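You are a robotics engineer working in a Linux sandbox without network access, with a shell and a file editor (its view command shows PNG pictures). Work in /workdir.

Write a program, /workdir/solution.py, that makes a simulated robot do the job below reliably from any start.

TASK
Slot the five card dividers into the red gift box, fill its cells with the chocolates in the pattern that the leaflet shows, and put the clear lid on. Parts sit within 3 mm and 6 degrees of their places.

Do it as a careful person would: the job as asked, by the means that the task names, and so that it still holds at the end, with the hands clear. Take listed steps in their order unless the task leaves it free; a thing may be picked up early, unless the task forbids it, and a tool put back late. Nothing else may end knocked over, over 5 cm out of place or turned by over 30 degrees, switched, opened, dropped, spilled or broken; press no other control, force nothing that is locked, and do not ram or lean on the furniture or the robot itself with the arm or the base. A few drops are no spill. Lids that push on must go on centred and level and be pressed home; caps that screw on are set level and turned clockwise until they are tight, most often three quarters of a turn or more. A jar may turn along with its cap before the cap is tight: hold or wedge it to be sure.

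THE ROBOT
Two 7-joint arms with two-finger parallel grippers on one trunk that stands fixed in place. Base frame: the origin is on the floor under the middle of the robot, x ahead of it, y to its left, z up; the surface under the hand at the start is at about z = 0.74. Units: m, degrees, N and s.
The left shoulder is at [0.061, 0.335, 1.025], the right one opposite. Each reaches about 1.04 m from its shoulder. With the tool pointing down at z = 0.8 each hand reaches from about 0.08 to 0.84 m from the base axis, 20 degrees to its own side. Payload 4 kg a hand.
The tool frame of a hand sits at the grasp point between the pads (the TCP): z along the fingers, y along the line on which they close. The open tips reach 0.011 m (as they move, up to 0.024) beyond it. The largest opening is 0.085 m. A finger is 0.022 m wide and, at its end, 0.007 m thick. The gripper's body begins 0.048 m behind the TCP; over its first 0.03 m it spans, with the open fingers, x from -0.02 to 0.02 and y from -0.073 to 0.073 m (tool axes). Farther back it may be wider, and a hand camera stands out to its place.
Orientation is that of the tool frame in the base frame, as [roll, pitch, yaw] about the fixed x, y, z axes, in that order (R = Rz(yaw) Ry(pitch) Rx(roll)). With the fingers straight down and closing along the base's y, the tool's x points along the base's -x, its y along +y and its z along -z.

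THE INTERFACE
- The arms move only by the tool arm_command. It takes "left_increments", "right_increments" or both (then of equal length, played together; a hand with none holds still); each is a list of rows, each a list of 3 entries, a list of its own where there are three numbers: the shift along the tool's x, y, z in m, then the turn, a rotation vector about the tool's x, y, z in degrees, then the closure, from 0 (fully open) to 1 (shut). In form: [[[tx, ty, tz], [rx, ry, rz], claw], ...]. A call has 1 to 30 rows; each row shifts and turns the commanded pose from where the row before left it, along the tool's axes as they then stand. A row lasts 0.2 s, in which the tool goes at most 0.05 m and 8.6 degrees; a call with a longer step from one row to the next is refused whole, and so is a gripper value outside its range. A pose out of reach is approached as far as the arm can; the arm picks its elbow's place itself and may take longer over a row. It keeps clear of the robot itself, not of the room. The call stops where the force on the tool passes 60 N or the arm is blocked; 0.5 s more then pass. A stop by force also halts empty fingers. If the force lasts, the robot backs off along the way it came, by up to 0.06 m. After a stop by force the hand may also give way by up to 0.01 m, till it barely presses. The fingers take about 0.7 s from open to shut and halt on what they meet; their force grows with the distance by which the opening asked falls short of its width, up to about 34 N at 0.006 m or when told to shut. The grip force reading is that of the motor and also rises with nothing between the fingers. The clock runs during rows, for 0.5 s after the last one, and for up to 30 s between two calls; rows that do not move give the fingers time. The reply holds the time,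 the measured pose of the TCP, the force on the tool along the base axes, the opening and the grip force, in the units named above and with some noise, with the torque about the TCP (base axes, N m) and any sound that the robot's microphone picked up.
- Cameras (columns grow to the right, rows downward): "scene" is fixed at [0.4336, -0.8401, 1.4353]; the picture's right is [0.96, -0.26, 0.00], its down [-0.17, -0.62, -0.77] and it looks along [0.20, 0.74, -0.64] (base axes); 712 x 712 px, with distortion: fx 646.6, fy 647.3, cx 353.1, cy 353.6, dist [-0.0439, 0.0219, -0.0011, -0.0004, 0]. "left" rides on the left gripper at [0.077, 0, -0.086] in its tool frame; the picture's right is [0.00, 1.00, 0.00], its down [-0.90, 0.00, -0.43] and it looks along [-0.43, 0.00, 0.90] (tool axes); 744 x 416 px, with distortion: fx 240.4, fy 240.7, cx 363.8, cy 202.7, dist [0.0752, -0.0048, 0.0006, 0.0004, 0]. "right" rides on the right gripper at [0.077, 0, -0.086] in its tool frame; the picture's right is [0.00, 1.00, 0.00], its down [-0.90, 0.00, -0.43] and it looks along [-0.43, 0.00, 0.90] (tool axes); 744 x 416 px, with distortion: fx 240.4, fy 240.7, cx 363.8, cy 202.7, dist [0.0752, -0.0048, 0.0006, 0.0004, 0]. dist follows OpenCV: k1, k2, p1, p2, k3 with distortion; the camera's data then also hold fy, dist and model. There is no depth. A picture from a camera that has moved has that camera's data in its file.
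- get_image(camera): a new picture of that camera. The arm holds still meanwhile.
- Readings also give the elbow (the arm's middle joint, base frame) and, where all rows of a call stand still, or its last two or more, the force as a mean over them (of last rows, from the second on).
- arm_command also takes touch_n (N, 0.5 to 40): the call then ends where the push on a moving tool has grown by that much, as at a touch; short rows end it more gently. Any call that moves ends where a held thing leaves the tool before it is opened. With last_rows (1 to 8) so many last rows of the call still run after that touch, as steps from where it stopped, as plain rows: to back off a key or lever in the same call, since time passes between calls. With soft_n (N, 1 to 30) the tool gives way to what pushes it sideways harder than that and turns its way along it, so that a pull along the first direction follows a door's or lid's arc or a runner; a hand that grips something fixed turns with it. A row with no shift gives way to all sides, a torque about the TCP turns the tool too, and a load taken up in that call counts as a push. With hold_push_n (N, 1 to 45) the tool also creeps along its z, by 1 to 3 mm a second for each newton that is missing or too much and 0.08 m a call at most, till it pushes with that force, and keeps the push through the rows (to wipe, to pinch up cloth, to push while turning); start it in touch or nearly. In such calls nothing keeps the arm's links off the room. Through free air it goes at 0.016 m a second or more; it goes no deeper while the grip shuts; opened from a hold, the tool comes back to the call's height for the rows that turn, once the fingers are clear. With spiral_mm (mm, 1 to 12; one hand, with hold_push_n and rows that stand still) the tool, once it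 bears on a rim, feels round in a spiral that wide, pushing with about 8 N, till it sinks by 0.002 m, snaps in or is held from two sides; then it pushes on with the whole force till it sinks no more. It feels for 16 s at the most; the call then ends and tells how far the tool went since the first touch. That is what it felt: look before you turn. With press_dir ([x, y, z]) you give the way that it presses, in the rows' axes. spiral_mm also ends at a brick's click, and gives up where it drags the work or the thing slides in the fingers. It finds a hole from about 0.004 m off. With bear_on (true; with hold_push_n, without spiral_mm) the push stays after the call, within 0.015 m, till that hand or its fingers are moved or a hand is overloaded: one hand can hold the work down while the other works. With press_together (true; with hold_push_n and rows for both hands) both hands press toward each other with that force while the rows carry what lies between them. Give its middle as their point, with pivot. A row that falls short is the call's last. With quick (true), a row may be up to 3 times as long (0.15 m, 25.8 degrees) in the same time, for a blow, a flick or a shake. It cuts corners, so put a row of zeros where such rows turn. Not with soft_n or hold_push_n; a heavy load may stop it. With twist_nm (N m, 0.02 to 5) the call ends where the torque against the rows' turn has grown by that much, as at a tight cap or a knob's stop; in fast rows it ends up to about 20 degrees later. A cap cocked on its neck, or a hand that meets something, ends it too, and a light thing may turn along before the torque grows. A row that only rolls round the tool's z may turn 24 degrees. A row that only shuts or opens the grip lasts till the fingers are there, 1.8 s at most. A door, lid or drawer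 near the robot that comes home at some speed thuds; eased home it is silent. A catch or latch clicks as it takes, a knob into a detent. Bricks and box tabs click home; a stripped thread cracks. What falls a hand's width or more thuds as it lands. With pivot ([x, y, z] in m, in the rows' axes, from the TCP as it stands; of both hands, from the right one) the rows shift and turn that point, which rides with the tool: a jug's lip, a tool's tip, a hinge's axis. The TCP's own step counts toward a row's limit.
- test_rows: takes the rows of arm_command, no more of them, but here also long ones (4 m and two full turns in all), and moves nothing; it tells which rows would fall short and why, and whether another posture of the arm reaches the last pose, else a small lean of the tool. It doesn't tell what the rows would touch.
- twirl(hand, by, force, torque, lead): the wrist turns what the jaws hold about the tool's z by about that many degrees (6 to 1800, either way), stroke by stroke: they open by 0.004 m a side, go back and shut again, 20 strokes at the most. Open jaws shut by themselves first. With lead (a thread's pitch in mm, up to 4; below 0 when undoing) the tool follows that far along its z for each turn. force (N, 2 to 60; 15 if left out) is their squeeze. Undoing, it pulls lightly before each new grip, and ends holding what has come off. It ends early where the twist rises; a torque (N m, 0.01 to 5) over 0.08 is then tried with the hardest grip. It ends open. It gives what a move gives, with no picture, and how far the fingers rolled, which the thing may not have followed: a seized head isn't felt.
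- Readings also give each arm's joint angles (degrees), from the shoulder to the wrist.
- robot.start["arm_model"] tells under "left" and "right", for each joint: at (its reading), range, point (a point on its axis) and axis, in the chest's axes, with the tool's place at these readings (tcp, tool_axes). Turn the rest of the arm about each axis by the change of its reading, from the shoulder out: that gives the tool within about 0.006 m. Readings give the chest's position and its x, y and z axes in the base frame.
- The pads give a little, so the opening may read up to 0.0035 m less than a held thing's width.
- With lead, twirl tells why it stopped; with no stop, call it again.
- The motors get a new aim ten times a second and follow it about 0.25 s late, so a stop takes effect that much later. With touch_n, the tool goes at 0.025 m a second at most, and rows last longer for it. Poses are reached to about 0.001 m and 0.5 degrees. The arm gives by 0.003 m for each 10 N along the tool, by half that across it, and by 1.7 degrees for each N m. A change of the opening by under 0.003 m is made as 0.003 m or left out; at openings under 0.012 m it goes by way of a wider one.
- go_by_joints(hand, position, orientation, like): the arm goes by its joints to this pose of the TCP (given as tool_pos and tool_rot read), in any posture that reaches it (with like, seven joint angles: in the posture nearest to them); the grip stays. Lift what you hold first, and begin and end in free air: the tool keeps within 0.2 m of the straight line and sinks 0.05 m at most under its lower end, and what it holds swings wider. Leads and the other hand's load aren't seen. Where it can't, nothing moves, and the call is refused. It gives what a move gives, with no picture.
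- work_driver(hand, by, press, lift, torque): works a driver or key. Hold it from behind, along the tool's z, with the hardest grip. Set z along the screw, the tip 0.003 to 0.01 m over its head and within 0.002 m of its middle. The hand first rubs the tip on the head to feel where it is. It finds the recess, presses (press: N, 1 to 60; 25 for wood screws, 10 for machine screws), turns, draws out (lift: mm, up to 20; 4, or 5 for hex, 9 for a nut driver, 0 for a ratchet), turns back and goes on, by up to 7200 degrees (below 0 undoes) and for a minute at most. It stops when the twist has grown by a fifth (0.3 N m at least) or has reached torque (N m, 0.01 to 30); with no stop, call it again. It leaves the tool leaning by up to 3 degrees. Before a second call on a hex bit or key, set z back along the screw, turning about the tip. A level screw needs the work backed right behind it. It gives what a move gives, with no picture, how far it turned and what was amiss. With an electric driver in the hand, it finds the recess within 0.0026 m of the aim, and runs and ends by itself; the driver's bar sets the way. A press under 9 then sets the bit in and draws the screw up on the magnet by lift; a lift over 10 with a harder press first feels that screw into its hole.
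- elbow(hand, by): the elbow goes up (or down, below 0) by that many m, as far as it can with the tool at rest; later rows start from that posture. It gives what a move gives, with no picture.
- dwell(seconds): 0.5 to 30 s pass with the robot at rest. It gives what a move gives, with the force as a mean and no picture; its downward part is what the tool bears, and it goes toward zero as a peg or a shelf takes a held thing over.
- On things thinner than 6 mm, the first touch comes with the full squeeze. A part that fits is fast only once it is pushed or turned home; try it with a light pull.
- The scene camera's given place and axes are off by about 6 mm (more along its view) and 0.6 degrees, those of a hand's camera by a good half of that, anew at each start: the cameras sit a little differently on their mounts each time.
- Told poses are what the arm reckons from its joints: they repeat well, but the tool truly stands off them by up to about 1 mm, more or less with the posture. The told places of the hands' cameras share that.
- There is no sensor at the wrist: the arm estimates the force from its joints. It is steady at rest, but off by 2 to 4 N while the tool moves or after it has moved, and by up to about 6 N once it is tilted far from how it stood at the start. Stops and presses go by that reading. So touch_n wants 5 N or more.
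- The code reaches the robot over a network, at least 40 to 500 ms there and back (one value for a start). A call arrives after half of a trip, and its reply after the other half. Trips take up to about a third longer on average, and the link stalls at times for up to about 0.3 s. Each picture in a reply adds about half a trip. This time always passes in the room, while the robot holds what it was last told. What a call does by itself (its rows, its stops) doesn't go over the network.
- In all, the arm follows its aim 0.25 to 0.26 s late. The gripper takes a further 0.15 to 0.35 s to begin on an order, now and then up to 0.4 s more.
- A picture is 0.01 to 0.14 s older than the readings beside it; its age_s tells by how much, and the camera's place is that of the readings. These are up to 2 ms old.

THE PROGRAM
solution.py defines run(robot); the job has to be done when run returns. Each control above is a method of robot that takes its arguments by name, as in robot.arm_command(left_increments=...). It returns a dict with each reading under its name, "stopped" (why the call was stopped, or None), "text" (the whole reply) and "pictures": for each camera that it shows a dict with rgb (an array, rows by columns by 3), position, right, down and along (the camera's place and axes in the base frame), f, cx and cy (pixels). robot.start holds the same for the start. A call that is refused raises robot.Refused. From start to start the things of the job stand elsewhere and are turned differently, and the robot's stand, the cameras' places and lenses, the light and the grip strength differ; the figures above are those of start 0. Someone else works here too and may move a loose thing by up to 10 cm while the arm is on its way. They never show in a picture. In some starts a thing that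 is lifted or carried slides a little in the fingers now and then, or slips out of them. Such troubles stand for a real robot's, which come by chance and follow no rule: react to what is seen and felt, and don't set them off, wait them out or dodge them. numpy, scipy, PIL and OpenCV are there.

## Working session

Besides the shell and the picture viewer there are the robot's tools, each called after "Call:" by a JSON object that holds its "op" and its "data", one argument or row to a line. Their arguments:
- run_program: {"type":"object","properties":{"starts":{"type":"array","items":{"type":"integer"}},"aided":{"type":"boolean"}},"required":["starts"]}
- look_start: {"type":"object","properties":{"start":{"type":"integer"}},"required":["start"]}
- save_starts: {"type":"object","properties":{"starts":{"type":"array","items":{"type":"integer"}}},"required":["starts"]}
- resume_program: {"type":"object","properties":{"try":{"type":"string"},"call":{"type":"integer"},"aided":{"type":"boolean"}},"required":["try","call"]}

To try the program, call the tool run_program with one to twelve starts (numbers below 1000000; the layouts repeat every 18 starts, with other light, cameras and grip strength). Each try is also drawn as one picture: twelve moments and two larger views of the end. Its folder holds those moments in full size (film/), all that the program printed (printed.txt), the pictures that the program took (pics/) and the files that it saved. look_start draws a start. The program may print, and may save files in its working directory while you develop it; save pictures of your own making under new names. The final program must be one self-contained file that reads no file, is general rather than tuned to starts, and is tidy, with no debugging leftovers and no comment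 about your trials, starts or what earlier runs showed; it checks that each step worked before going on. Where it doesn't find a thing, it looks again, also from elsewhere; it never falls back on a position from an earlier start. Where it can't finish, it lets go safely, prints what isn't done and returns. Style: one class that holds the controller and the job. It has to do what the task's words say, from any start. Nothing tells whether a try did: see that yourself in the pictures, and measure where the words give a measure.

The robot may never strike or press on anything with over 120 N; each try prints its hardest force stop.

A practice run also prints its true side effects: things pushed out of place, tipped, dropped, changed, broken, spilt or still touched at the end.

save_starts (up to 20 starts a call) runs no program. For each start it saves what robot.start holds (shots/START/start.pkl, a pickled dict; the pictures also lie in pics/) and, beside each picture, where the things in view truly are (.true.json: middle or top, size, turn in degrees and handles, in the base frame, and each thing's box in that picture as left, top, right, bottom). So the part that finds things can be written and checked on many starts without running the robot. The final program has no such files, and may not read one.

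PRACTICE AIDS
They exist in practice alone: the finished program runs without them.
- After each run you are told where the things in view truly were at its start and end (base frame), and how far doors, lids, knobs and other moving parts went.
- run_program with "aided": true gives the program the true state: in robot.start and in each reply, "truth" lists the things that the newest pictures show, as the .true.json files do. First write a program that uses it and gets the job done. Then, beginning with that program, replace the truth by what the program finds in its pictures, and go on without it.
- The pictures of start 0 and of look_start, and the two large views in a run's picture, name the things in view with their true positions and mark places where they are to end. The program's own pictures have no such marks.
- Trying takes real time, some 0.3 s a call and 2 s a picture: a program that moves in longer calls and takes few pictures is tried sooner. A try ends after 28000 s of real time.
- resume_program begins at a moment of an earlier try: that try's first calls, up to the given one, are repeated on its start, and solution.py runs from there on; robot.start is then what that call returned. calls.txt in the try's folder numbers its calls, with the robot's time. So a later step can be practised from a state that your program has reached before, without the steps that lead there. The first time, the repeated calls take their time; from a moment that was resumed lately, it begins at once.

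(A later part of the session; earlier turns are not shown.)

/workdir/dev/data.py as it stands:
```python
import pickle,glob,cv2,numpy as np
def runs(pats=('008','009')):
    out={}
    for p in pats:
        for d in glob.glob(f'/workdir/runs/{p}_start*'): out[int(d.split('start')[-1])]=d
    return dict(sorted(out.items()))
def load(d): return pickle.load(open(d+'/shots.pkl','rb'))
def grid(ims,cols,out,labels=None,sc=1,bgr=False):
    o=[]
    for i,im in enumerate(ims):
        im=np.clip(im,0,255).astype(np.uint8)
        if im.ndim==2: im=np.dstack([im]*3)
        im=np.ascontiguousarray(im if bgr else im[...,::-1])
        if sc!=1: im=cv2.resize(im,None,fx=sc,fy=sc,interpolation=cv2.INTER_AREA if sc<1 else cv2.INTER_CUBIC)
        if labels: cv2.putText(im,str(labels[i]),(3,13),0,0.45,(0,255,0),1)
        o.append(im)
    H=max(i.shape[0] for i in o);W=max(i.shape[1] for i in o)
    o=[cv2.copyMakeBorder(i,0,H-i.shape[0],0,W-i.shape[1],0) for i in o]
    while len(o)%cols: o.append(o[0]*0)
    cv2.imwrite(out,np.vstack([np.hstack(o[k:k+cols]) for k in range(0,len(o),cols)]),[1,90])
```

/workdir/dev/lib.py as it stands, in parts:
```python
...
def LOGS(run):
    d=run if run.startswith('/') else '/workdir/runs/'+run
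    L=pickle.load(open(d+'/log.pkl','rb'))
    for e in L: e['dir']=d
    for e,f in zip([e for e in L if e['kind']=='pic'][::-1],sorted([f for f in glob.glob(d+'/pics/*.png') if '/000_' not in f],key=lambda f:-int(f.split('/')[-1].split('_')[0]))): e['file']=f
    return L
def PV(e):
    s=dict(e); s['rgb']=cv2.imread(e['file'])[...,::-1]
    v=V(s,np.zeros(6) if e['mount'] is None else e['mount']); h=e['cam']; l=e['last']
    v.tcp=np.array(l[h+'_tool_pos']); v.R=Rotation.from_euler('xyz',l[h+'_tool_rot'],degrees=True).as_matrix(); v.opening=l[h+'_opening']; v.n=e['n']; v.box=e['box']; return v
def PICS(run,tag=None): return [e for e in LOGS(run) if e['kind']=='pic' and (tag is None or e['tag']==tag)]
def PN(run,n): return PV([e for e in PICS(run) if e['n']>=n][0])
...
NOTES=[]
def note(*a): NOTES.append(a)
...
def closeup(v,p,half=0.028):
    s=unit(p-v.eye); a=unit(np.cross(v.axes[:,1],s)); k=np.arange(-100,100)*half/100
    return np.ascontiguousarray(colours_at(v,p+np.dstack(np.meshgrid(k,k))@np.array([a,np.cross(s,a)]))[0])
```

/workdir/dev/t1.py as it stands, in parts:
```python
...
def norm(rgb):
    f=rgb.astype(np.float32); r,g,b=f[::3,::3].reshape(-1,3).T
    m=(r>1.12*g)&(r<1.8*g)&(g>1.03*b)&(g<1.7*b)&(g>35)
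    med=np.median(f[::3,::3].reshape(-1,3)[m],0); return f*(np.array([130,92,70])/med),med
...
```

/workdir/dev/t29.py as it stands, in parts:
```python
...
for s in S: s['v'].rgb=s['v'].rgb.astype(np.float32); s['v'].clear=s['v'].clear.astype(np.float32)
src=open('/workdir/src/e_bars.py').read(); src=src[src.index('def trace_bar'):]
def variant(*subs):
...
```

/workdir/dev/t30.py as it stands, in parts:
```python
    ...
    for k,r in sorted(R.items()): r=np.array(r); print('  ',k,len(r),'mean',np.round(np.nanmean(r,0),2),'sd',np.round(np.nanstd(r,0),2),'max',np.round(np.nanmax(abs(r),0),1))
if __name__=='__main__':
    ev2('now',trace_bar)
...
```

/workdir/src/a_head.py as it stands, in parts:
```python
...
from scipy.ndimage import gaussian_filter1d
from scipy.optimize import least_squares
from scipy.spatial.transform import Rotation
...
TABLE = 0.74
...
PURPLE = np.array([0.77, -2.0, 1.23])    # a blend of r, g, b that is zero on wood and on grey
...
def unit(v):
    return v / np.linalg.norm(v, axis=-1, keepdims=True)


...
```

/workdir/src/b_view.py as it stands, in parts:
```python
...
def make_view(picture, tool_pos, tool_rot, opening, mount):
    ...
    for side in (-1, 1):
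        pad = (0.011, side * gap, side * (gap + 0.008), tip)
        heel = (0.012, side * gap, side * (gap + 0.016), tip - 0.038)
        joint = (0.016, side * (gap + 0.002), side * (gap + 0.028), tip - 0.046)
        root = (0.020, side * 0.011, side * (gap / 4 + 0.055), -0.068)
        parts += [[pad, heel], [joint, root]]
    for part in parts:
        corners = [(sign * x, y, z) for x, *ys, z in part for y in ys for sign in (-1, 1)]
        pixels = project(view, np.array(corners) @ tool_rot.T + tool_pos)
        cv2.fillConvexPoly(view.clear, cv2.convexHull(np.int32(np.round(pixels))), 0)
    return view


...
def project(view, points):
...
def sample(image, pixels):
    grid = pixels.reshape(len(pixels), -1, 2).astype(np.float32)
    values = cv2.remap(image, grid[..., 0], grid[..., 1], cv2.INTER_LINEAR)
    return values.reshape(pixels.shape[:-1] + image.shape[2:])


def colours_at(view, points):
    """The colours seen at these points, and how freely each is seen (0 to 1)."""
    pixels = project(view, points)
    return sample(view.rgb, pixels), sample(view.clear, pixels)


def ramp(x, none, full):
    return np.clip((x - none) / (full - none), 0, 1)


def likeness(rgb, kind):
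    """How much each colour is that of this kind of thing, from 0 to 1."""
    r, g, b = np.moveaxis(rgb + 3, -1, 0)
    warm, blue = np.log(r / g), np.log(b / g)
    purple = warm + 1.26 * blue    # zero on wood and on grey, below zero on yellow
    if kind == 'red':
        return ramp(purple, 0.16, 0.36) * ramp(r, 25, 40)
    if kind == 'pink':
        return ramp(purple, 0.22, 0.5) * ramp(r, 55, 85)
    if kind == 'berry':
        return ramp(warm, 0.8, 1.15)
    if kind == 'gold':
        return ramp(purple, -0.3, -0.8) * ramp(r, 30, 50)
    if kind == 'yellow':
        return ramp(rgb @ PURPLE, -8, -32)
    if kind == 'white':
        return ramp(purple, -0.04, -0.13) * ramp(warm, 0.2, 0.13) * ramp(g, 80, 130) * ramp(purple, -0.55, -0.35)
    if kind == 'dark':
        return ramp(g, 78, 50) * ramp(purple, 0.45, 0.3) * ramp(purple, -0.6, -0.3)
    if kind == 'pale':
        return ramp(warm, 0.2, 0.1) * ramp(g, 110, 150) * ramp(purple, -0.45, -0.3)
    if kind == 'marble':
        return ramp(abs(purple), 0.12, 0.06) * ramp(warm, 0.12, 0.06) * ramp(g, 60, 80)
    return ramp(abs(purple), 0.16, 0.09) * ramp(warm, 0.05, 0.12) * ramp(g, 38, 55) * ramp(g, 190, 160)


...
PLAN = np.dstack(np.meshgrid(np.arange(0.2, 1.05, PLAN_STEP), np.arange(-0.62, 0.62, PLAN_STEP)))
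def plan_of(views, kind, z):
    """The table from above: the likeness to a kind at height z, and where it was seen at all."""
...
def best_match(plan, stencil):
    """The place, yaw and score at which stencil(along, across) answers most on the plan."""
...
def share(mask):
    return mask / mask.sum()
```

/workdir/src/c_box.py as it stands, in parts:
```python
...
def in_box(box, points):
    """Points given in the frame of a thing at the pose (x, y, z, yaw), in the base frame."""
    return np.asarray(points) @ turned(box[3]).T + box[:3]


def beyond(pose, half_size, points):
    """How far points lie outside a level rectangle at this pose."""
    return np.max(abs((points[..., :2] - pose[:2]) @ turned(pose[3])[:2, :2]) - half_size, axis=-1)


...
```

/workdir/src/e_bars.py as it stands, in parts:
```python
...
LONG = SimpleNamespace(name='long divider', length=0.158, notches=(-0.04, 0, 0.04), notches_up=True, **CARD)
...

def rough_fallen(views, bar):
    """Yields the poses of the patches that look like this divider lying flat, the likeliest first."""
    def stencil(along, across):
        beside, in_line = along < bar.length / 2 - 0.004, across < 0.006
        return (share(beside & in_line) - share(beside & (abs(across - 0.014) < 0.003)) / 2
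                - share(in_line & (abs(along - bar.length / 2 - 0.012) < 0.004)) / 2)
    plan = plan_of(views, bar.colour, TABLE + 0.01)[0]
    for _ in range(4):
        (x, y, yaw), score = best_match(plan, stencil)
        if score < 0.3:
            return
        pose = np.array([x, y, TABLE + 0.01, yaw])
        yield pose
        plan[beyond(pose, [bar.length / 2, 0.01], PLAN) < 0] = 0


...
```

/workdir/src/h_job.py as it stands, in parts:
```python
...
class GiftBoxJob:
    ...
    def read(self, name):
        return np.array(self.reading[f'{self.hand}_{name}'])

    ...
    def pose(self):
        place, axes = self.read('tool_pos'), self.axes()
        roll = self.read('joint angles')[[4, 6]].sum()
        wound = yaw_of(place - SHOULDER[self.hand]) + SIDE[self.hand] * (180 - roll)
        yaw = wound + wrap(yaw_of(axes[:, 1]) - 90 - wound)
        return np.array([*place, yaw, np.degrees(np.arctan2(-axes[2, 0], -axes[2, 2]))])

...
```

View /workdir/v/a.jpg

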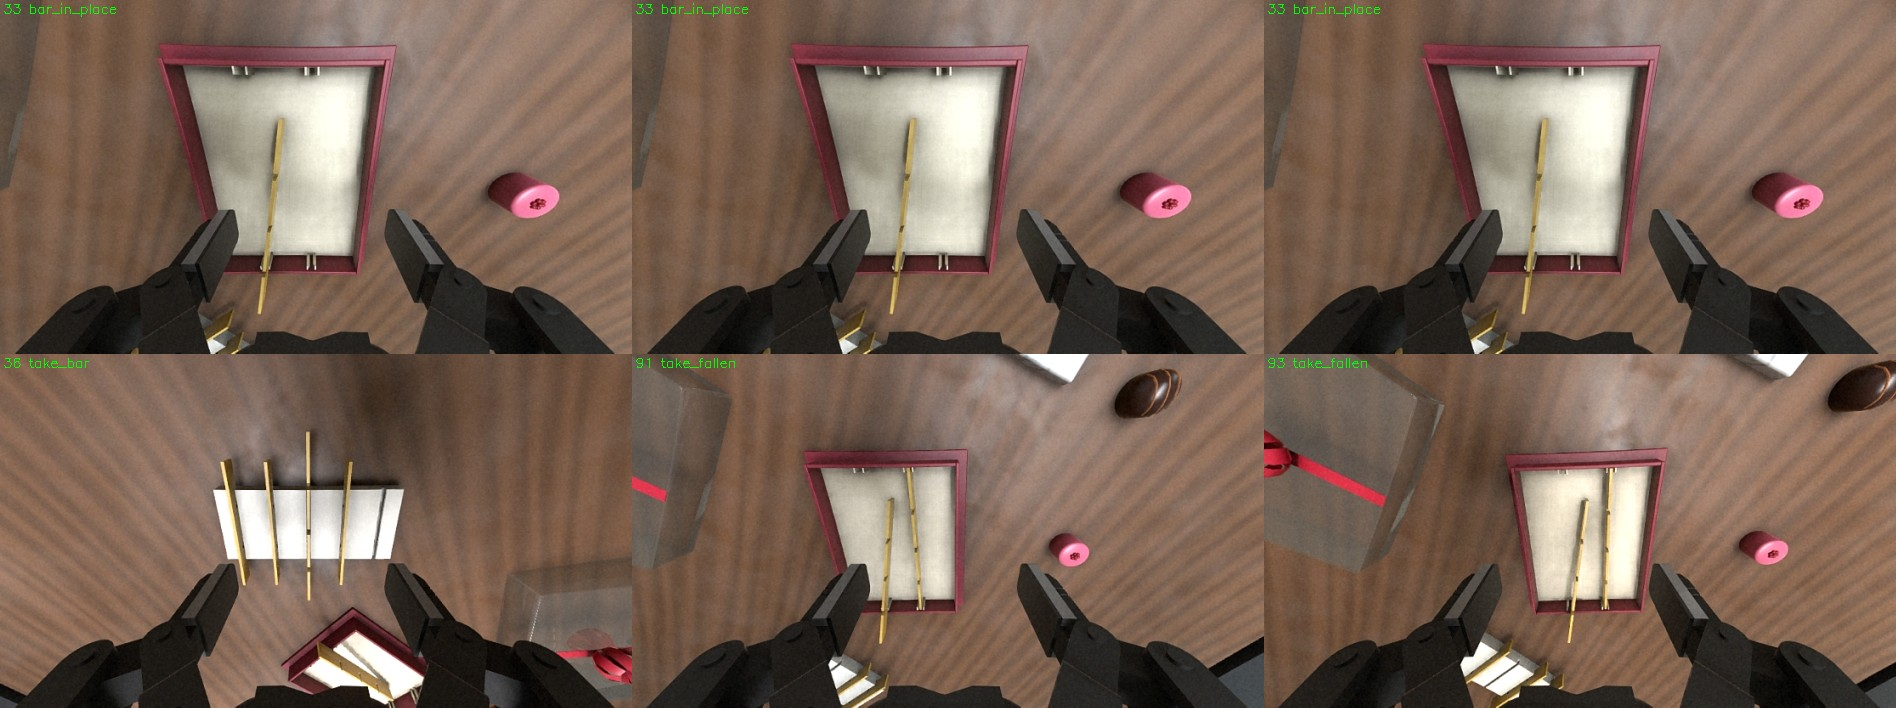

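```bash
cd /workdir/dev && python -c "
from lib import *
import glob
for d in sorted(glob.glob('/workdir/runs/0[12]*')):
    try: L=LOGS(d)
    except Exception: continue
    A=[e for e in L if e['kind']=='arm']
    for i,e in enumerate(A):
        s=e['reading']['stopped']
        if s and 'held thing' in s:
            h='left' if 'left hand' in s else 'right'
            print(d[-13:],e['n'],s[:28],[ (np.round(a['reading'][h+'_tool_pos'],3).tolist(),round(a['reading']['t'],1),round(a['reading'][h+'_opening']*1e3,1)) for a in A[i-2:i+1]])
"
for r in 56 57 60 66; do echo == $r; grep -n -B3 -A6 -E "STOPPED|touch 8|touch 9" ../runs/026_start$r/notes.txt | cut -c1-170 | head -50; done
```

```text
ns/014_start3 104 stopped in row 1 (right hand [([0.652, -0.177, 0.785], 589.1, 36.3), ([0.652, -0.177, 0.785], 590.4, 24.1), ([0.652, -0.177, 0.791], 591.2, 25.2)]
ns/014_start3 113 stopped in row 1 (right hand [([0.652, -0.177, 0.785], 598.3, 24.4), ([0.652, -0.177, 0.785], 599.7, 36.3), ([0.652, -0.177, 0.786], 601.8, 25.9)]
ns/014_start3 141 stopped in row 1 (right hand [([0.641, -0.076, 0.814], 638.3, 44.4), ([0.641, -0.076, 0.783], 640.6, 44.4), ([0.641, -0.076, 0.783], 642.7, 27.4)]
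ns/014_start3 158 stopped in row 1 (right hand [([0.659, -0.187, 0.808], 662.8, 44.0), ([0.66, -0.187, 0.779], 665.1, 44.0), ([0.66, -0.187, 0.779], 667.5, 25.2)]
s/020_start13 266 stopped in row 1 (right hand [([0.516, 0.156, 0.783], 441.8, 33.1), ([0.516, 0.157, 0.786], 442.8, 33.1), ([0.517, 0.159, 0.792], 445.1, 22.4)]
s/020_start13 289 stopped in row 1 (right hand [([0.524, 0.158, 0.784], 478.4, 33.4), ([0.523, 0.158, 0.78], 480.9, 33.1), ([0.523, 0.157, 0.796], 482.0, 22.0)]
s/023_start36 40 stopped in row 3 (left hand) [([0.621, 0.326, 0.781], 67.7, 13.9), ([0.62, 0.326, 0.781], 69.0, 2.4), ([0.621, 0.326, 0.84], 70.2, 0.0)]
s/023_start40 115 stopped in row 3 (left hand) [([0.625, 0.351, 0.781], 172.3, 14.4), ([0.625, 0.351, 0.781], 173.6, 2.4), ([0.625, 0.351, 0.84], 174.9, 0.0)]
s/023_start40 319 stopped in row 2 (left hand) [([0.415, 0.123, 0.773], 473.6, 24.8), ([0.415, 0.123, 0.84], 475.1, 24.4), ([0.445, 0.141, 0.84], 476.1, 21.6)]
s/023_start49 126 stopped in row 3 (left hand) [([0.633, 0.292, 0.78], 168.3, 14.1), ([0.634, 0.292, 0.781], 169.8, 2.5), ([0.634, 0.291, 0.84], 171.3, 0.0)]
s/026_start56 223 stopped in row 5 (right hand [([0.678, -0.256, 0.786], 301.0, 26.7), ([0.677, -0.256, 0.84], 302.2, 26.7), ([0.67, -0.086, 0.841], 304.0, 21.9)]
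s/026_start64 26 stopped in row 6 (left hand) [([0.702, 0.35, 0.78], 32.2, 2.4), ([0.702, 0.35, 0.841], 33.4, 2.4), ([0.594, 0.135, 0.839], 35.3, 0.0)]
== 56
54-214 examine dark [0.679, -0.257, 0.757] [677.8, -257.7, 765.0] [0.0, 0.0, 1.0] 0.517
55-214 grip 0.515 [0.7, -0.3, 0.8, -80.0, 5.0] None
56-221 gripped 26.7 [0.3, -0.0, 21.5]
57:223 STOPPED stopped in row 5 (right hand): the held thing left the tool; the commanded pose is now the measured one
58-231 rim 0.04187703
59-231 cell 6 dark None None
60-237 examine dark [0.696, -0.084, 0.757] [684.1, -70.2, 777.2] [0.0, 0.0, 1.0] -0.229
61-245 examine dark [0.72, -0.055, 0.757] [725.3, -78.2, 759.7] [0.0, 0.0, 1.0] -0.129
62-253 examine dark [0.774, -0.027, 0.757] [786.5, -46.3, 743.0] [0.0, 0.0, 1.0] -0.265
63-262 examine dark [0.921, 0.393, 0.757] [904.2, 385.7, 747.0] [0.0, 0.0, 1.0] -0.553
== 57
== 60
== 66
88-318 examine gold [0.801, -0.247, 0.757] [807.4, -248.9, 753.0] [0.0, 0.0, 1.0] 0.983
89-318 grip 1.0 [0.8, -0.3, 0.8, -140.0, -10.0] None
90-325 gripped 24.8 [0.4, -0.0, 20.8]
91:333 touch 8.1
92-337 stage [0.5, -0.1, 0.8, -140.0, -10.0] 6.0 1.0
93-340 touch 1.4
94-346 rim 0.019750595
95-346 cell 8 gold None None
96-352 examine gold [0.512, -0.092, 0.752] [512.5, -92.5, 753.0] [0.0, 0.0, 1.0] 1.0
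97-352 grip 0.5 [0.5, -0.1, 0.8, -140.0, -5.0] None
98-359 gripped 24.4 [0.2, 0.0, 21.6]
99:368 touch 8.3
100-372 stage [0.5, -0.1, 0.8, -140.0, -5.0] 5.0 1.0
101-375 touch 1.2
102-381 rim 0.009912252
103-381 cell 8 gold None None
104-387 examine gold [0.512, -0.092, 0.752] [512.5, -93.5, 752.5] [0.0, 0.0, 1.0] 1.0
105-387 grip 0.5 [0.5, -0.1, 0.8, -140.0, -5.0] None
--
111-405 cell 1 pink None None
112-411 examine pink [0.753, -0.261, 0.757] [747.8, -257.5, 766.0] [0.0, 0.0, 1.0] 1.3
113-411 grip 0.011 [0.7, -0.3, 0.8, -140.0, 0.0] None
114:416 touch 9.0
115-417 gripped 44.4 [-0.2, 0.0, 31.4]
116-425 examine pink [0.748, -0.258, 0.766] [747.8, -257.5, 766.0] [0.0, 0.0, 1.0] 1.3
117-425 grip 0.0 [0.7, -0.3, 0.8, -140.0, 0.0] None
118-431 gripped 26.8 [-0.1, 0.0, 19.8]
119-440 release 1 [0.12, -0.565, -0.625, 0.096, -0.1] 0.0
120-446 content pink 1.3 -0.145
```

```bash
cd /workdir/dev && python -c "
from lib import *
L=LOGS('026_start66')
for e in L:
    if e['kind']=='arm' and (326<=e['n']<=336 or 360<=e['n']<=369 or 392<=e['n']<=402 or 412<=e['n']<=418):
        r=e['reading']; print(e['n'],e['opts'],np.round(r['right_tool_pos'],4),np.round(r['right_tool_rot']),r['right_ft_force'],(r['stopped'] or '')[:60],np.round(r['right_joint angles']))
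"; sed -n 58,75p ../runs/026_start56/notes.txt | cut -c1-150
```

```text
326 {} [ 0.8038 -0.2512  0.8403] [-180.  -10.   40.] [-0.6, -1.3, -1.6]  [ -4.  73. -41.  26.  34.  79.  28.]
327 {} [0.6813 0.011  0.8391] [180. -10.  43.] [-0.9, -0.2, 1.4]  [ 14.  64. -40.  49.  37.  67.  -1.]
328 {} [0.6803 0.0108 0.8133] [-180.  -10.   43.] [-0.6, -0.9, 0.4]  [ 14.  66. -40.  51.  37.  64.  -2.]
330 {} [0.6811 0.0123 0.8134] [-180.  -10.   43.] [0.2, 0.8, -0.8]  [ 14.  66. -39.  50.  37.  64.  -2.]
331 {} [0.6808 0.0102 0.8134] [180. -10.  43.] [-2.2, 0.1, 1.7]  [ 14.  65. -39.  52.  38.  63.  -2.]
332 {} [0.6806 0.0106 0.8138] [-180.  -10.   43.] [0.1, 1.4, 0.4]  [ 14.  66. -39.  51.  37.  64.  -2.]
333 {'touch_n': 6} [0.6805 0.0115 0.7967] [-180.  -10.   43.] [0.2, -2.3, 1.0] stopped in row 6 (right hand): the force on the tool changed [ 14.  67. -39.  51.  37.  62.  -2.]
334 {} [0.6802 0.0114 0.7981] [-180.  -10.   43.] [-0.5, -3.0, -1.0]  [ 14.  66. -39.  51.  37.  62.  -2.]
335 {} [0.6807 0.0115 0.8402] [-180.  -10.   43.] [-1.7, -0.5, 1.1]  [ 14.  64. -39.  49.  36.  67.  -1.]
336 {} [ 0.4981 -0.1047  0.8611] [180. -10.  40.] [-0.1, 0.6, -0.3]  [ -2.  38. -42. 102.  36.  42. -17.]
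360 {} [ 0.5108 -0.0937  0.8397] [-180.   -5.   40.] [0.6, 2.4, -1.0]  [  3.  44. -39.  95.  34.  49. -15.]
361 {} [0.6814 0.0135 0.8399] [180.  -5.  43.] [-2.6, -0.7, 2.2]  [ 19.  67. -37.  38.  34.  77.   2.]
362 {} [0.6824 0.0132 0.8122] [-180.   -5.   44.] [1.0, 0.3, -1.7]  [ 18.  69. -37.  40.  34.  73.   2.]
364 {} [0.6821 0.0118 0.8144] [-180.   -5.   43.] [1.8, 1.2, 1.5]  [ 18.  69. -36.  39.  34.  74.   2.]
365 {} [0.6828 0.0126 0.8132] [180.  -5.  43.] [-1.8, -1.6, -0.5]  [ 18.  69. -36.  40.  34.  73.   2.]
366 {} [0.6815 0.0124 0.812 ] [180.  -5.  43.] [0.6, -0.7, 0.2]  [ 18.  69. -36.  40.  34.  73.   2.]
367 {} [0.6818 0.0123 0.8133] [-180.   -5.   43.] [2.6, 0.2, 0.3]  [ 18.  69. -37.  40.  34.  73.   2.]
368 {'touch_n': 6} [0.6812 0.0124 0.7962] [-180.   -5.   43.] [1.5, -0.4, 1.3] stopped in row 6 (right hand): the force on the tool changed [ 18.  70. -36.  41.  34.  72.   2.]
369 {} [0.6823 0.0128 0.7976] [-180.   -5.   43.] [0.8, -0.7, 1.4]  [ 18.  70. -36.  40.  34.  72.   2.]
392 {} [ 0.5111 -0.0945  0.7736] [180.  -5.  40.] [0.1, 0.0, 3.1]  [  7.  49. -33.  98.  38.  40. -18.]
393 {} [ 0.5112 -0.0944  0.8402] [180.  -5.  40.] [-0.3, -1.1, -3.0]  [  4.  43. -37.  95.  32.  48. -14.]
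394 {} [0.6817 0.013  0.8396] [-180.   -5.   43.] [-1.0, 1.6, 1.4]  [ 19.  68. -36.  37.  32.  77.   3.]
395 {} [0.6823 0.0123 0.8129] [180.  -5.  43.] [-1.0, 2.1, 1.2]  [ 19.  68. -35.  40.  33.  73.   2.]
397 {'touch_n': 6} [0.6826 0.0127 0.787 ] [180.  -5.  43.] [-2.7, 0.7, 1.9]  [ 19.  70. -34.  41.  33.  70.   2.]
398 {} [0.6827 0.0128 0.7873] [180.  -5.  43.] [-2.7, 0.4, 2.3]  [ 19.  70. -34.  41.  33.  70.   2.]
399 {} [0.6827 0.0128 0.7873] [180.  -5.  43.] [-2.7, 0.4, 2.3]  [ 19.  70. -34.  41.  33.  70.   2.]
400 {} [0.6828 0.0123 0.8397] [180.  -5.  43.] [0.6, -2.1, 0.8]  [ 19.  67. -34.  38.  32.  76.   3.]
401 {} [0.683  0.0126 0.8405] [180.  -5.  43.] [-0.1, -0.9, 0.6]  [ 19.  67. -34.  38.  32.  76.   3.]
402 {} [ 0.6279 -0.0389  0.8395] [-180.   -0.   43.] [1.0, 0.6, 2.1]  [ 13.  60. -36.  56.  32.  73.  -0.]
412 {} [ 0.7224 -0.2279  0.8395] [-180.    0.   43.] [-1.2, -2.0, 1.4]  [ -2.  65. -37.  43.  34.  79.  21.]
413 {} [ 0.7466 -0.258   0.8393] [-180.    0.   40.] [-1.8, 0.4, 0.4]  [ -3.  68. -36.  34.  33.  83.  23.]
414 {} [ 0.7489 -0.2571  0.8162] [-180.   -0.   40.] [-1.5, -0.5, 0.6]  [ -3.  70. -36.  35.  34.  81.  23.]
415 {} [ 0.7474 -0.2577  0.8159] [-180.   -0.   40.] [1.8, 0.5, -0.3]  [ -3.  70. -36.  36.  33.  80.  23.]
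416 {'touch_n': 6} [ 0.7479 -0.2575  0.7948] [-180.    0.   40.] [-2.6, 0.2, -0.1] stopped in row 7 (right hand): the force on the tool changed [ -3.  71. -35.  37.  34.  78.  23.]
417 {} [ 0.7478 -0.2574  0.7974] [-180.   -0.   40.] [-0.7, -2.0, -1.4]  [ -3.  71. -35.  37.  33.  78.  23.]
418 {} [ 0.7472 -0.2577  0.8396] [-180.   -0.   40.] [0.4, 0.6, -0.8]  [ -2.  68. -35.  34.  32.  83.  24.]
231 rim 0.04187703
231 cell 6 dark None None
237 examine dark [0.696, -0.084, 0.757] [684.1, -70.2, 777.2] [0.0, 0.0, 1.0] -0.229
245 examine dark [0.72, -0.055, 0.757] [725.3, -78.2, 759.7] [0.0, 0.0, 1.0] -0.129
253 examine dark [0.774, -0.027, 0.757] [786.5, -46.3, 743.0] [0.0, 0.0, 1.0] -0.265
262 examine dark [0.921, 0.393, 0.757] [904.2, 385.7, 747.0] [0.0, 0.0, 1.0] -0.553
275 examine dark [0.499, 0.021, 0.757] [517.0, -1.1, 747.5] [0.0, 0.0, 1.0] -0.561
281 examine dark [0.503, -0.164, 0.757] [506.3, -189.1, 748.5] [0.0, 0.0, 1.0] -0.536
287 examine dark [0.485, 0.066, 0.757] [494.6, 64.8, 763.3] [0.0, 0.0, 1.0] -0.541
293 examine dark [0.467, -0.061, 0.757] [471.6, -58.6, 753.5] [0.0, 0.0, 1.0] 0.619
293 grip 0.618 [0.5, -0.1, 0.8, -50.0, -5.0] None
299 gripped 26.5 [-0.6, 0.0, 20.3]
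307 release 6 [0.419, 0.41, 0.207, -0.018, 0.2] -5.0
313 content dark 0.505 -0.055
313 cell 6 dark ('dark', np.True_) [0.255, 0.497]
315 rim 0.0289886
315 cell 11 dark None None
321 examine dark [0.673, -0.158, 0.757] [674.3, -159.2, 764.8] [0.0, 0.0, 1.0] 0.483
```

```bash
cd /workdir/dev && python -c "
from lib import *
ims=[];lab=[]
for run,n in (('026_start60',465),('026_start60',490),('026_start56',237),('026_start56',271)):
  P=[e for e in PICS(run) if e['tag']=='examine' and e['n']>=n-5][:3]
  a=[e for e in LOGS(run) if e['kind']=='note' and e['args'][0]=='examine' and e['n']>=P[-1]['n']][0]
  print(a['line'])
  for e in P: ims.append(closeup(PV(e),a['args'][3]/1e3,0.04)); lab.append('%s %d'%(run[-2:],e['n']))
  for t in P[0]['truth']:
    if np.linalg.norm(np.array(t['centre'][:2])-a['args'][3][:2]/1e3)<0.04: print(t)
grid(ims,6,'/workdir/v/a.jpg',lab,1.2)
"
```

```text
examine pink [0.608, 0.028, 0.752] [609.5, 27.5, 754.5] [0.0, 0.0, 1.0] 1.2
examine pink [0.608, 0.028, 0.752] [609.5, 27.5, 754.5] [0.0, 0.0, 1.0] 1.2
{'name': 'raspberry chocolate', 'centre': [0.608, 0.028, 0.751], 'size': [0.028, 0.028, 0.022], 'yaw': 91.0, 'tilt': 0, 'foot_top_z': [0.74, 0.762]}
examine dark [0.696, -0.084, 0.757] [684.1, -70.2, 777.2] [0.0, 0.0, 1.0] -0.229
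{'name': 'raspberry chocolate', 'centre': [0.658, -0.067, 0.753], 'size': [0.028, 0.028, 0.022], 'yaw': -2.0, 'tilt': 91, 'foot_top_z': [0.733, 0.773]}
examine dark [0.499, 0.021, 0.757] [517.0, -1.1, 747.5] [0.0, 0.0, 1.0] -0.561
```

View /workdir/v/a.jpg

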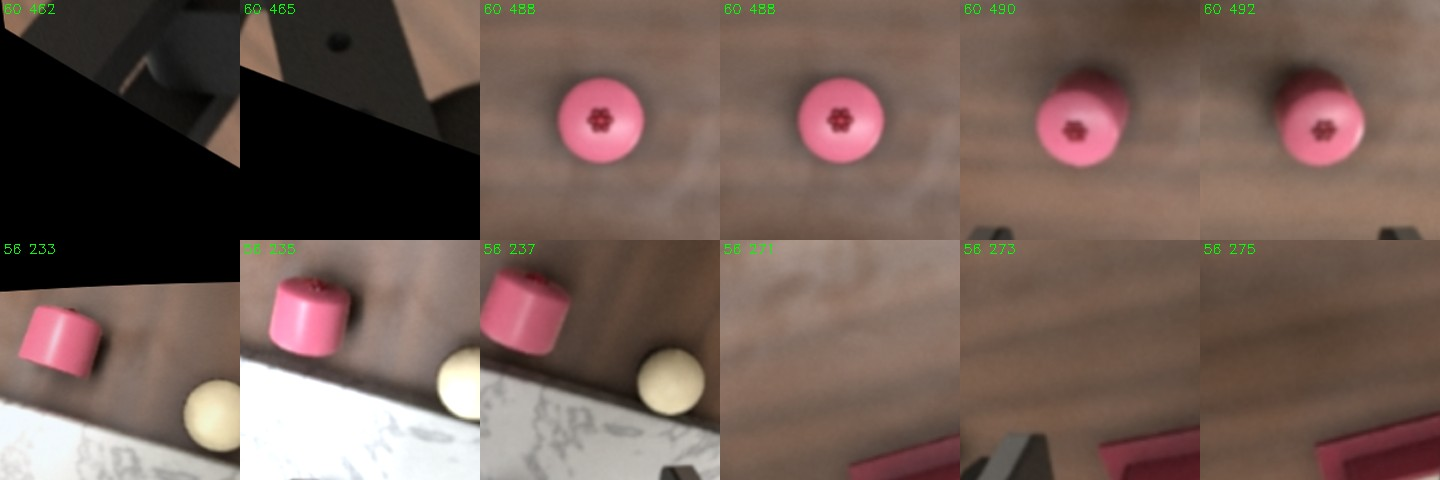

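```bash
cd /workdir && python - <<'E'
def sub(f,a,b):
    s=open(f).read(); assert s.count(a)==1,(f,a,s.count(a)); open(f,'w').write(s.replace(a,b))
s=open('src/e_bars.py').read()
s=s[:s.index('def rough_fallen')]+'''def rough_strays(views, bar):
    """The poses of the patches that may be this divider, however it lies."""
    def stencil(along, across):
        beside, in_line = along < bar.length / 2 - 0.004, across < 0.006
        return (share(beside & in_line) - share(beside & (abs(across - 0.014) < 0.003)) / 2
                - share(in_line & (abs(along - bar.length / 2 - 0.012) < 0.004)) / 2)

    plan, poses = plan_of(views, 'card', TABLE + 0.015)[0], []
    for _ in range(5):
        (x, y, yaw), score = best_match(plan, stencil)
        note('rough', np.array([x * 1e3, y * 1e3, yaw]), score)
        if score < 0.15:
            break
        poses.append(np.array([x, y, TABLE + 0.015, yaw]))
        plan[beyond(poses[-1], [bar.length / 2, 0.008], PLAN) < 0] = 0
    return poses


def fit_stray(views, bar, pose):
    """A divider near this pose, from several pictures: its middle, its line and the way to its top edge."""
    images = [(2 * likeness(view.rgb, 'card') - 1) * view.clear for view in views]
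    grid = np.array(list(product(np.linspace(-0.495, 0.495, 32) * bar.length, np.linspace(-0.85, 0.85, 7))))

    def placed(x):
        return in_box(pose, x[:3].T), Rotation.from_euler('xyz', x[3:].T + [0, 0, pose[3]], degrees=True).as_matrix()

    def cover(x):
        """For each picture and trial pose: how much the outline is filled with card, and how big it is."""
        middles, axes = placed(x)
        for view, image in zip(views, images):
            aside = unit(np.cross(axes[..., 0], middles - view.eye))
            half = abs(np.einsum('ni,nij->nj', aside, axes)) @ [0, bar.width / 2, bar.depth / 2]
            points = middles[:, None] + grid @ np.stack([axes[..., 0], aside * half[:, None]], axis=1)
            yield sample(image, project(view, points)).mean(1), half / np.sum((middles - view.eye) ** 2, axis=1)

    bounds = [(-0.03, 0.03), (-0.02, 0.02), (-0.016, 0.03), (-110, 110), (-20, 20), (-12, 12)]
    best = differential_evolution(lambda x: -np.prod(list(cover(x)), axis=1).sum(0), bounds, 'rand1bin', 200, 20,
                                  1e-3, 0.6, 0.9, seed=0, polish=False, vectorized=True, updating='deferred').x
    middle, axes = placed(best)
    filling = np.array(list(cover(best[:, None])))[:, 0, 0]
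    along, edge = axes[:, 0], axes[:, 2]
    stretches = middle + np.add.outer(bar.notches, np.arange(-14, 15) * 0.0004)[..., None] * along
    dips = [np.median([np.ptp(colours_at(view, stretches + 0.005 * side)[0] @ PURPLE, axis=1) for view in views])
            for side in (edge, -edge)]
    note('stray', best * [1e3, 1e3, 1e3, 1, 1, 1], middle * 1e3, filling, np.array(dips))
    top = edge if (dips[0] > dips[1]) == bar.notches_up else -edge
    return SimpleNamespace(middle=middle, along=along, top=top) if filling.mean() > 0.4 else None
'''
open('src/e_bars.py','w').write(s)
sub('src/a_head.py','import least_squares','import differential_evolution, least_squares')
sub('src/b_view.py',"""        pixels = project(view, np.array(corners) @ tool_rot.T + tool_pos)
        cv2.fillConvexPoly(view.clear, cv2.convexHull(np.int32(np.round(pixels))), 0)
    return view
""","""        hide(view, np.array(corners) @ tool_rot.T + tool_pos)
    return view


def hide(view, corners):
    \"\"\"Marks the pixels that a body with these corners covers as not to be used.\"\"\"
    cv2.fillConvexPoly(view.clear, cv2.convexHull(np.int32(np.round(project(view, corners)))), 0)
""")
sub('src/b_view.py',"""    if kind == 'yellow':
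""","""    if kind == 'card':
        return ramp(purple, -0.18, -0.36) * ramp(r, 30, 50)
    if kind == 'yellow':
""")
E
cat > dev/t40.py <<'E'
from lib import *
import time
def draw(v,c,bar):
    im=np.ascontiguousarray(v.rgb.copy())
    if c:
        p=project(v,np.array([c.middle+a*bar.length/2*c.along+b*0.008*c.top for a,b in ((-1,1),(1,1),(1,-1),(-1,-1))]))
        cv2.polylines(im,[np.int32(p*16)],True,(0,255,255),1,shift=4); cv2.line(im,*map(tuple,np.int32(p[:2]*16)),(255,0,0),1,shift=4)
    return im
if __name__=='__main__':
  ims=[]
  for run,sv,cl,seated in (('026_start64',(85,87,89),(91,93),1),('025_start36',None,(49,51),1)):
    P=PICS(run); S=[PV(e) for e in P if e['tag']=='survey' and e['cam']=='left'][-3:]; C=[PN(run,n) for n in cl]
    box=C[0].box; T=[t for t in C[0].truth if 'long' in t['name']]; print(T)
    for t in T:
      if t['tilt']==0:
        for v in S+C: hide(v,in_box(np.array([*t['centre'],t['yaw']]),list(product((-0.079,0.079),(-0.003,0.003),(-0.008,0.009)))))
    NOTES.clear(); t0=time.time(); R=rough_strays(S,LONG); print(time.time()-t0,[(np.round(n[1]),round(n[2],2)) for n in NOTES])
    t0=time.time(); c=fit_stray(C,LONG,R[0]); print(time.time()-t0,NOTES[-1],c)
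    ims+=[draw(v,c,LONG) for v in C]+[likeness(C[0].rgb,'card')[...,None].repeat(3,2)*255]
  grid(ims,3,'/workdir/v/a.jpg',['']*6,0.9)
E
cd dev && python t40.py
```

```text
[{'name': 'long card divider', 'centre': [0.612, 0.173, 0.763], 'size': [0.158, 0.002, 0.016], 'yaw': -75.0, 'tilt': 8, 'foot_top_z': [0.744, 0.781]}, {'name': 'long card divider', 'centre': [0.594, 0.136, 0.752], 'size': [0.158, 0.002, 0.016], 'yaw': -67.0, 'tilt': 0, 'foot_top_z': [0.744, 0.76]}]
2.891066789627075 [(array([ 758., -574.,  152.]), 0.65), (array([618., 180., 100.]), 0.59), (array([ 778., -566.,  156.]), 0.57), (array([ 790., -556.,  156.]), 0.47), (array([678., 370.,  64.]), 0.39)]Traceback (most recent call last):
  File "/workdir/dev/t40.py", line 18, in <module>
    t0=time.time(); c=fit_stray(C,LONG,R[0]); print(time.time()-t0,NOTES[-1],c)
                      ~~~~~~~~~^^^^^^^^^^^^^
  File "<string>", line 611, in fit_stray
    return fun(*args, **kwargs)
    with DifferentialEvolutionSolver(func, bounds, args=args,
         ~~~~~~~~~~~~~~~~~~~~~~~~~~~^^^^^^^^^^^^^^^^^^^^^^^^^
                                     strategy=strategy,
                                     ^^^^^^^^^^^^^^^^^^
    ...<11 lines>...
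                                     integrality=integrality,
                                     ^^^^^^^^^^^^^^^^^^^^^^^^
                                     vectorized=vectorized) as solver:
                                     ^^^^^^^^^^^^^^^^^^^^^^
    raise ValueError("Please select a valid mutation strategy")
ValueError: Please select a valid mutation strategy
```

View /workdir/v/a.jpg

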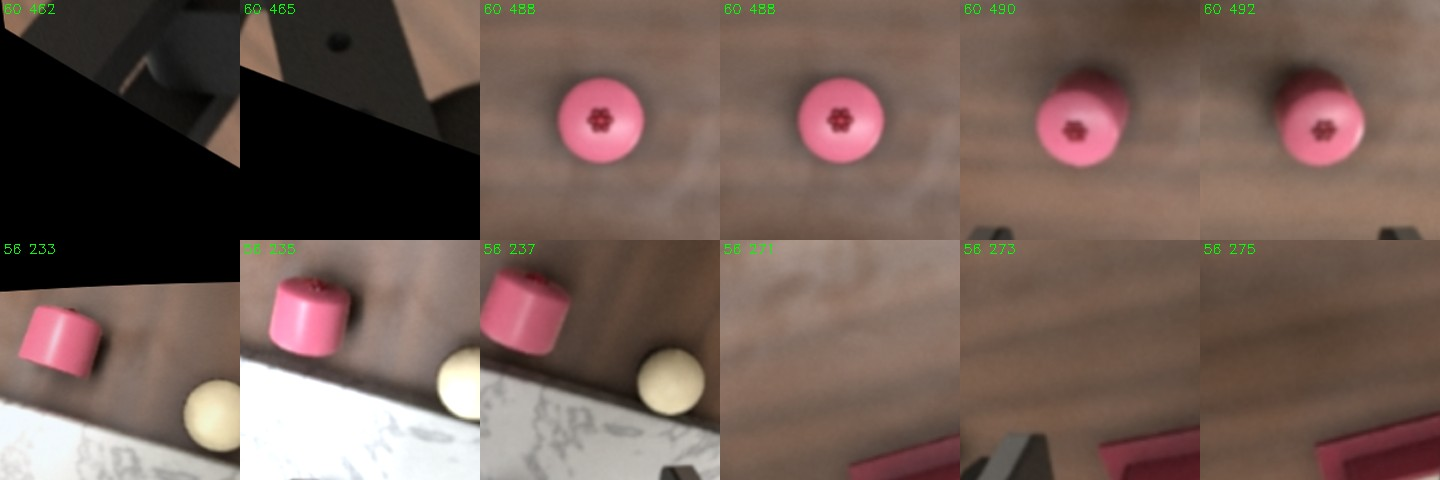

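```bash
cd /workdir && python - <<'E'
def sub(f,a,b):
    s=open(f).read(); assert s.count(a)==1,(f,a,s.count(a)); open(f,'w').write(s.replace(a,b))
sub('src/e_bars.py',"""bounds, 'rand1bin', 200, 20,
                                  1e-3, 0.6, 0.9, seed=0, polish=False, vectorized=True, updating='deferred').x""",
"""bounds, (), 'rand1bin', 200, 20,
                                  1e-3, 0.6, 0.9, seed=0, polish=False, vectorized=True, updating='deferred').x""")
sub('dev/t40.py',"c=fit_stray(C,LONG,R[0])","c=fit_stray(C,LONG,min(R,key=lambda p:np.linalg.norm(p[:2]-C[0].tcp[:2])))")
sub('dev/t40.py',"[likeness(C[0].rgb,'card')[...,None].repeat(3,2)*255]","[cv2.resize(plan_of(S,'card',0.755)[0].T[::-1,::-1],(744,416))[...,None].repeat(3,2)*255]")
E
cd dev && python t40.py
```

```text
[{'name': 'long card divider', 'centre': [0.612, 0.173, 0.763], 'size': [0.158, 0.002, 0.016], 'yaw': -75.0, 'tilt': 8, 'foot_top_z': [0.744, 0.781]}, {'name': 'long card divider', 'centre': [0.594, 0.136, 0.752], 'size': [0.158, 0.002, 0.016], 'yaw': -67.0, 'tilt': 0, 'foot_top_z': [0.744, 0.76]}]
2.8808677196502686 [(array([ 758., -574.,  152.]), 0.65), (array([618., 180., 100.]), 0.59), (array([ 778., -566.,  156.]), 0.57), (array([ 790., -556.,  156.]), 0.47), (array([678., 370.,  64.]), 0.39)]
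0.5776588916778564 ('stray', array([-5.22792141,  6.4427527 , 10.23668128,  1.36833905, -8.1565634 ,  4.88913378]), array([612.56294622, 173.7327302 , 765.23668128]), array([0.77520096, 0.58748627]), array([38.68110657, 13.22909962])) namespace(middle=array([0.61256295, 0.17373273, 0.76523668]), along=array([-0.25435023,  0.95664855,  0.14187853]), top=array([ 0.05952321, -0.13093995,  0.9896018 ]))
[{'name': 'long card divider', 'centre': [0.613, 0.329, 0.755], 'size': [0.158, 0.002, 0.016], 'yaw': -98.0, 'tilt': 90, 'foot_top_z': [0.754, 0.756]}, {'name': 'long card divider', 'centre': [0.579, 0.055, 0.752], 'size': [0.158, 0.002, 0.016], 'yaw': 180.0, 'tilt': 0, 'foot_top_z': [0.744, 0.76]}]
2.712806224822998 [(array([614., 332.,  84.]), 0.96), (array([ 794., -596.,    0.]), 0.39), (array([590., 342.,  80.]), 0.28), (array([494., 352.,  80.]), 0.27), (array([ 842., -610.,    0.]), 0.27)]
0.8058075904846191 ('stray', array([ 16.7986601 , -19.99900665, -13.40022961,  94.31868875,   7.4089963 ,   4.28335629]), array([612.61223351, 355.07065964, 741.59977039]), array([0.44622302, 0.94887543]), array([3.65389919, 4.41213291])) namespace(middle=array([0.61261223, 0.35507066, 0.74159977]), along=array([ 0.09877716,  0.98671913, -0.1289513 ]), top=array([-0.99123417,  0.10898822,  0.07467527]))
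```

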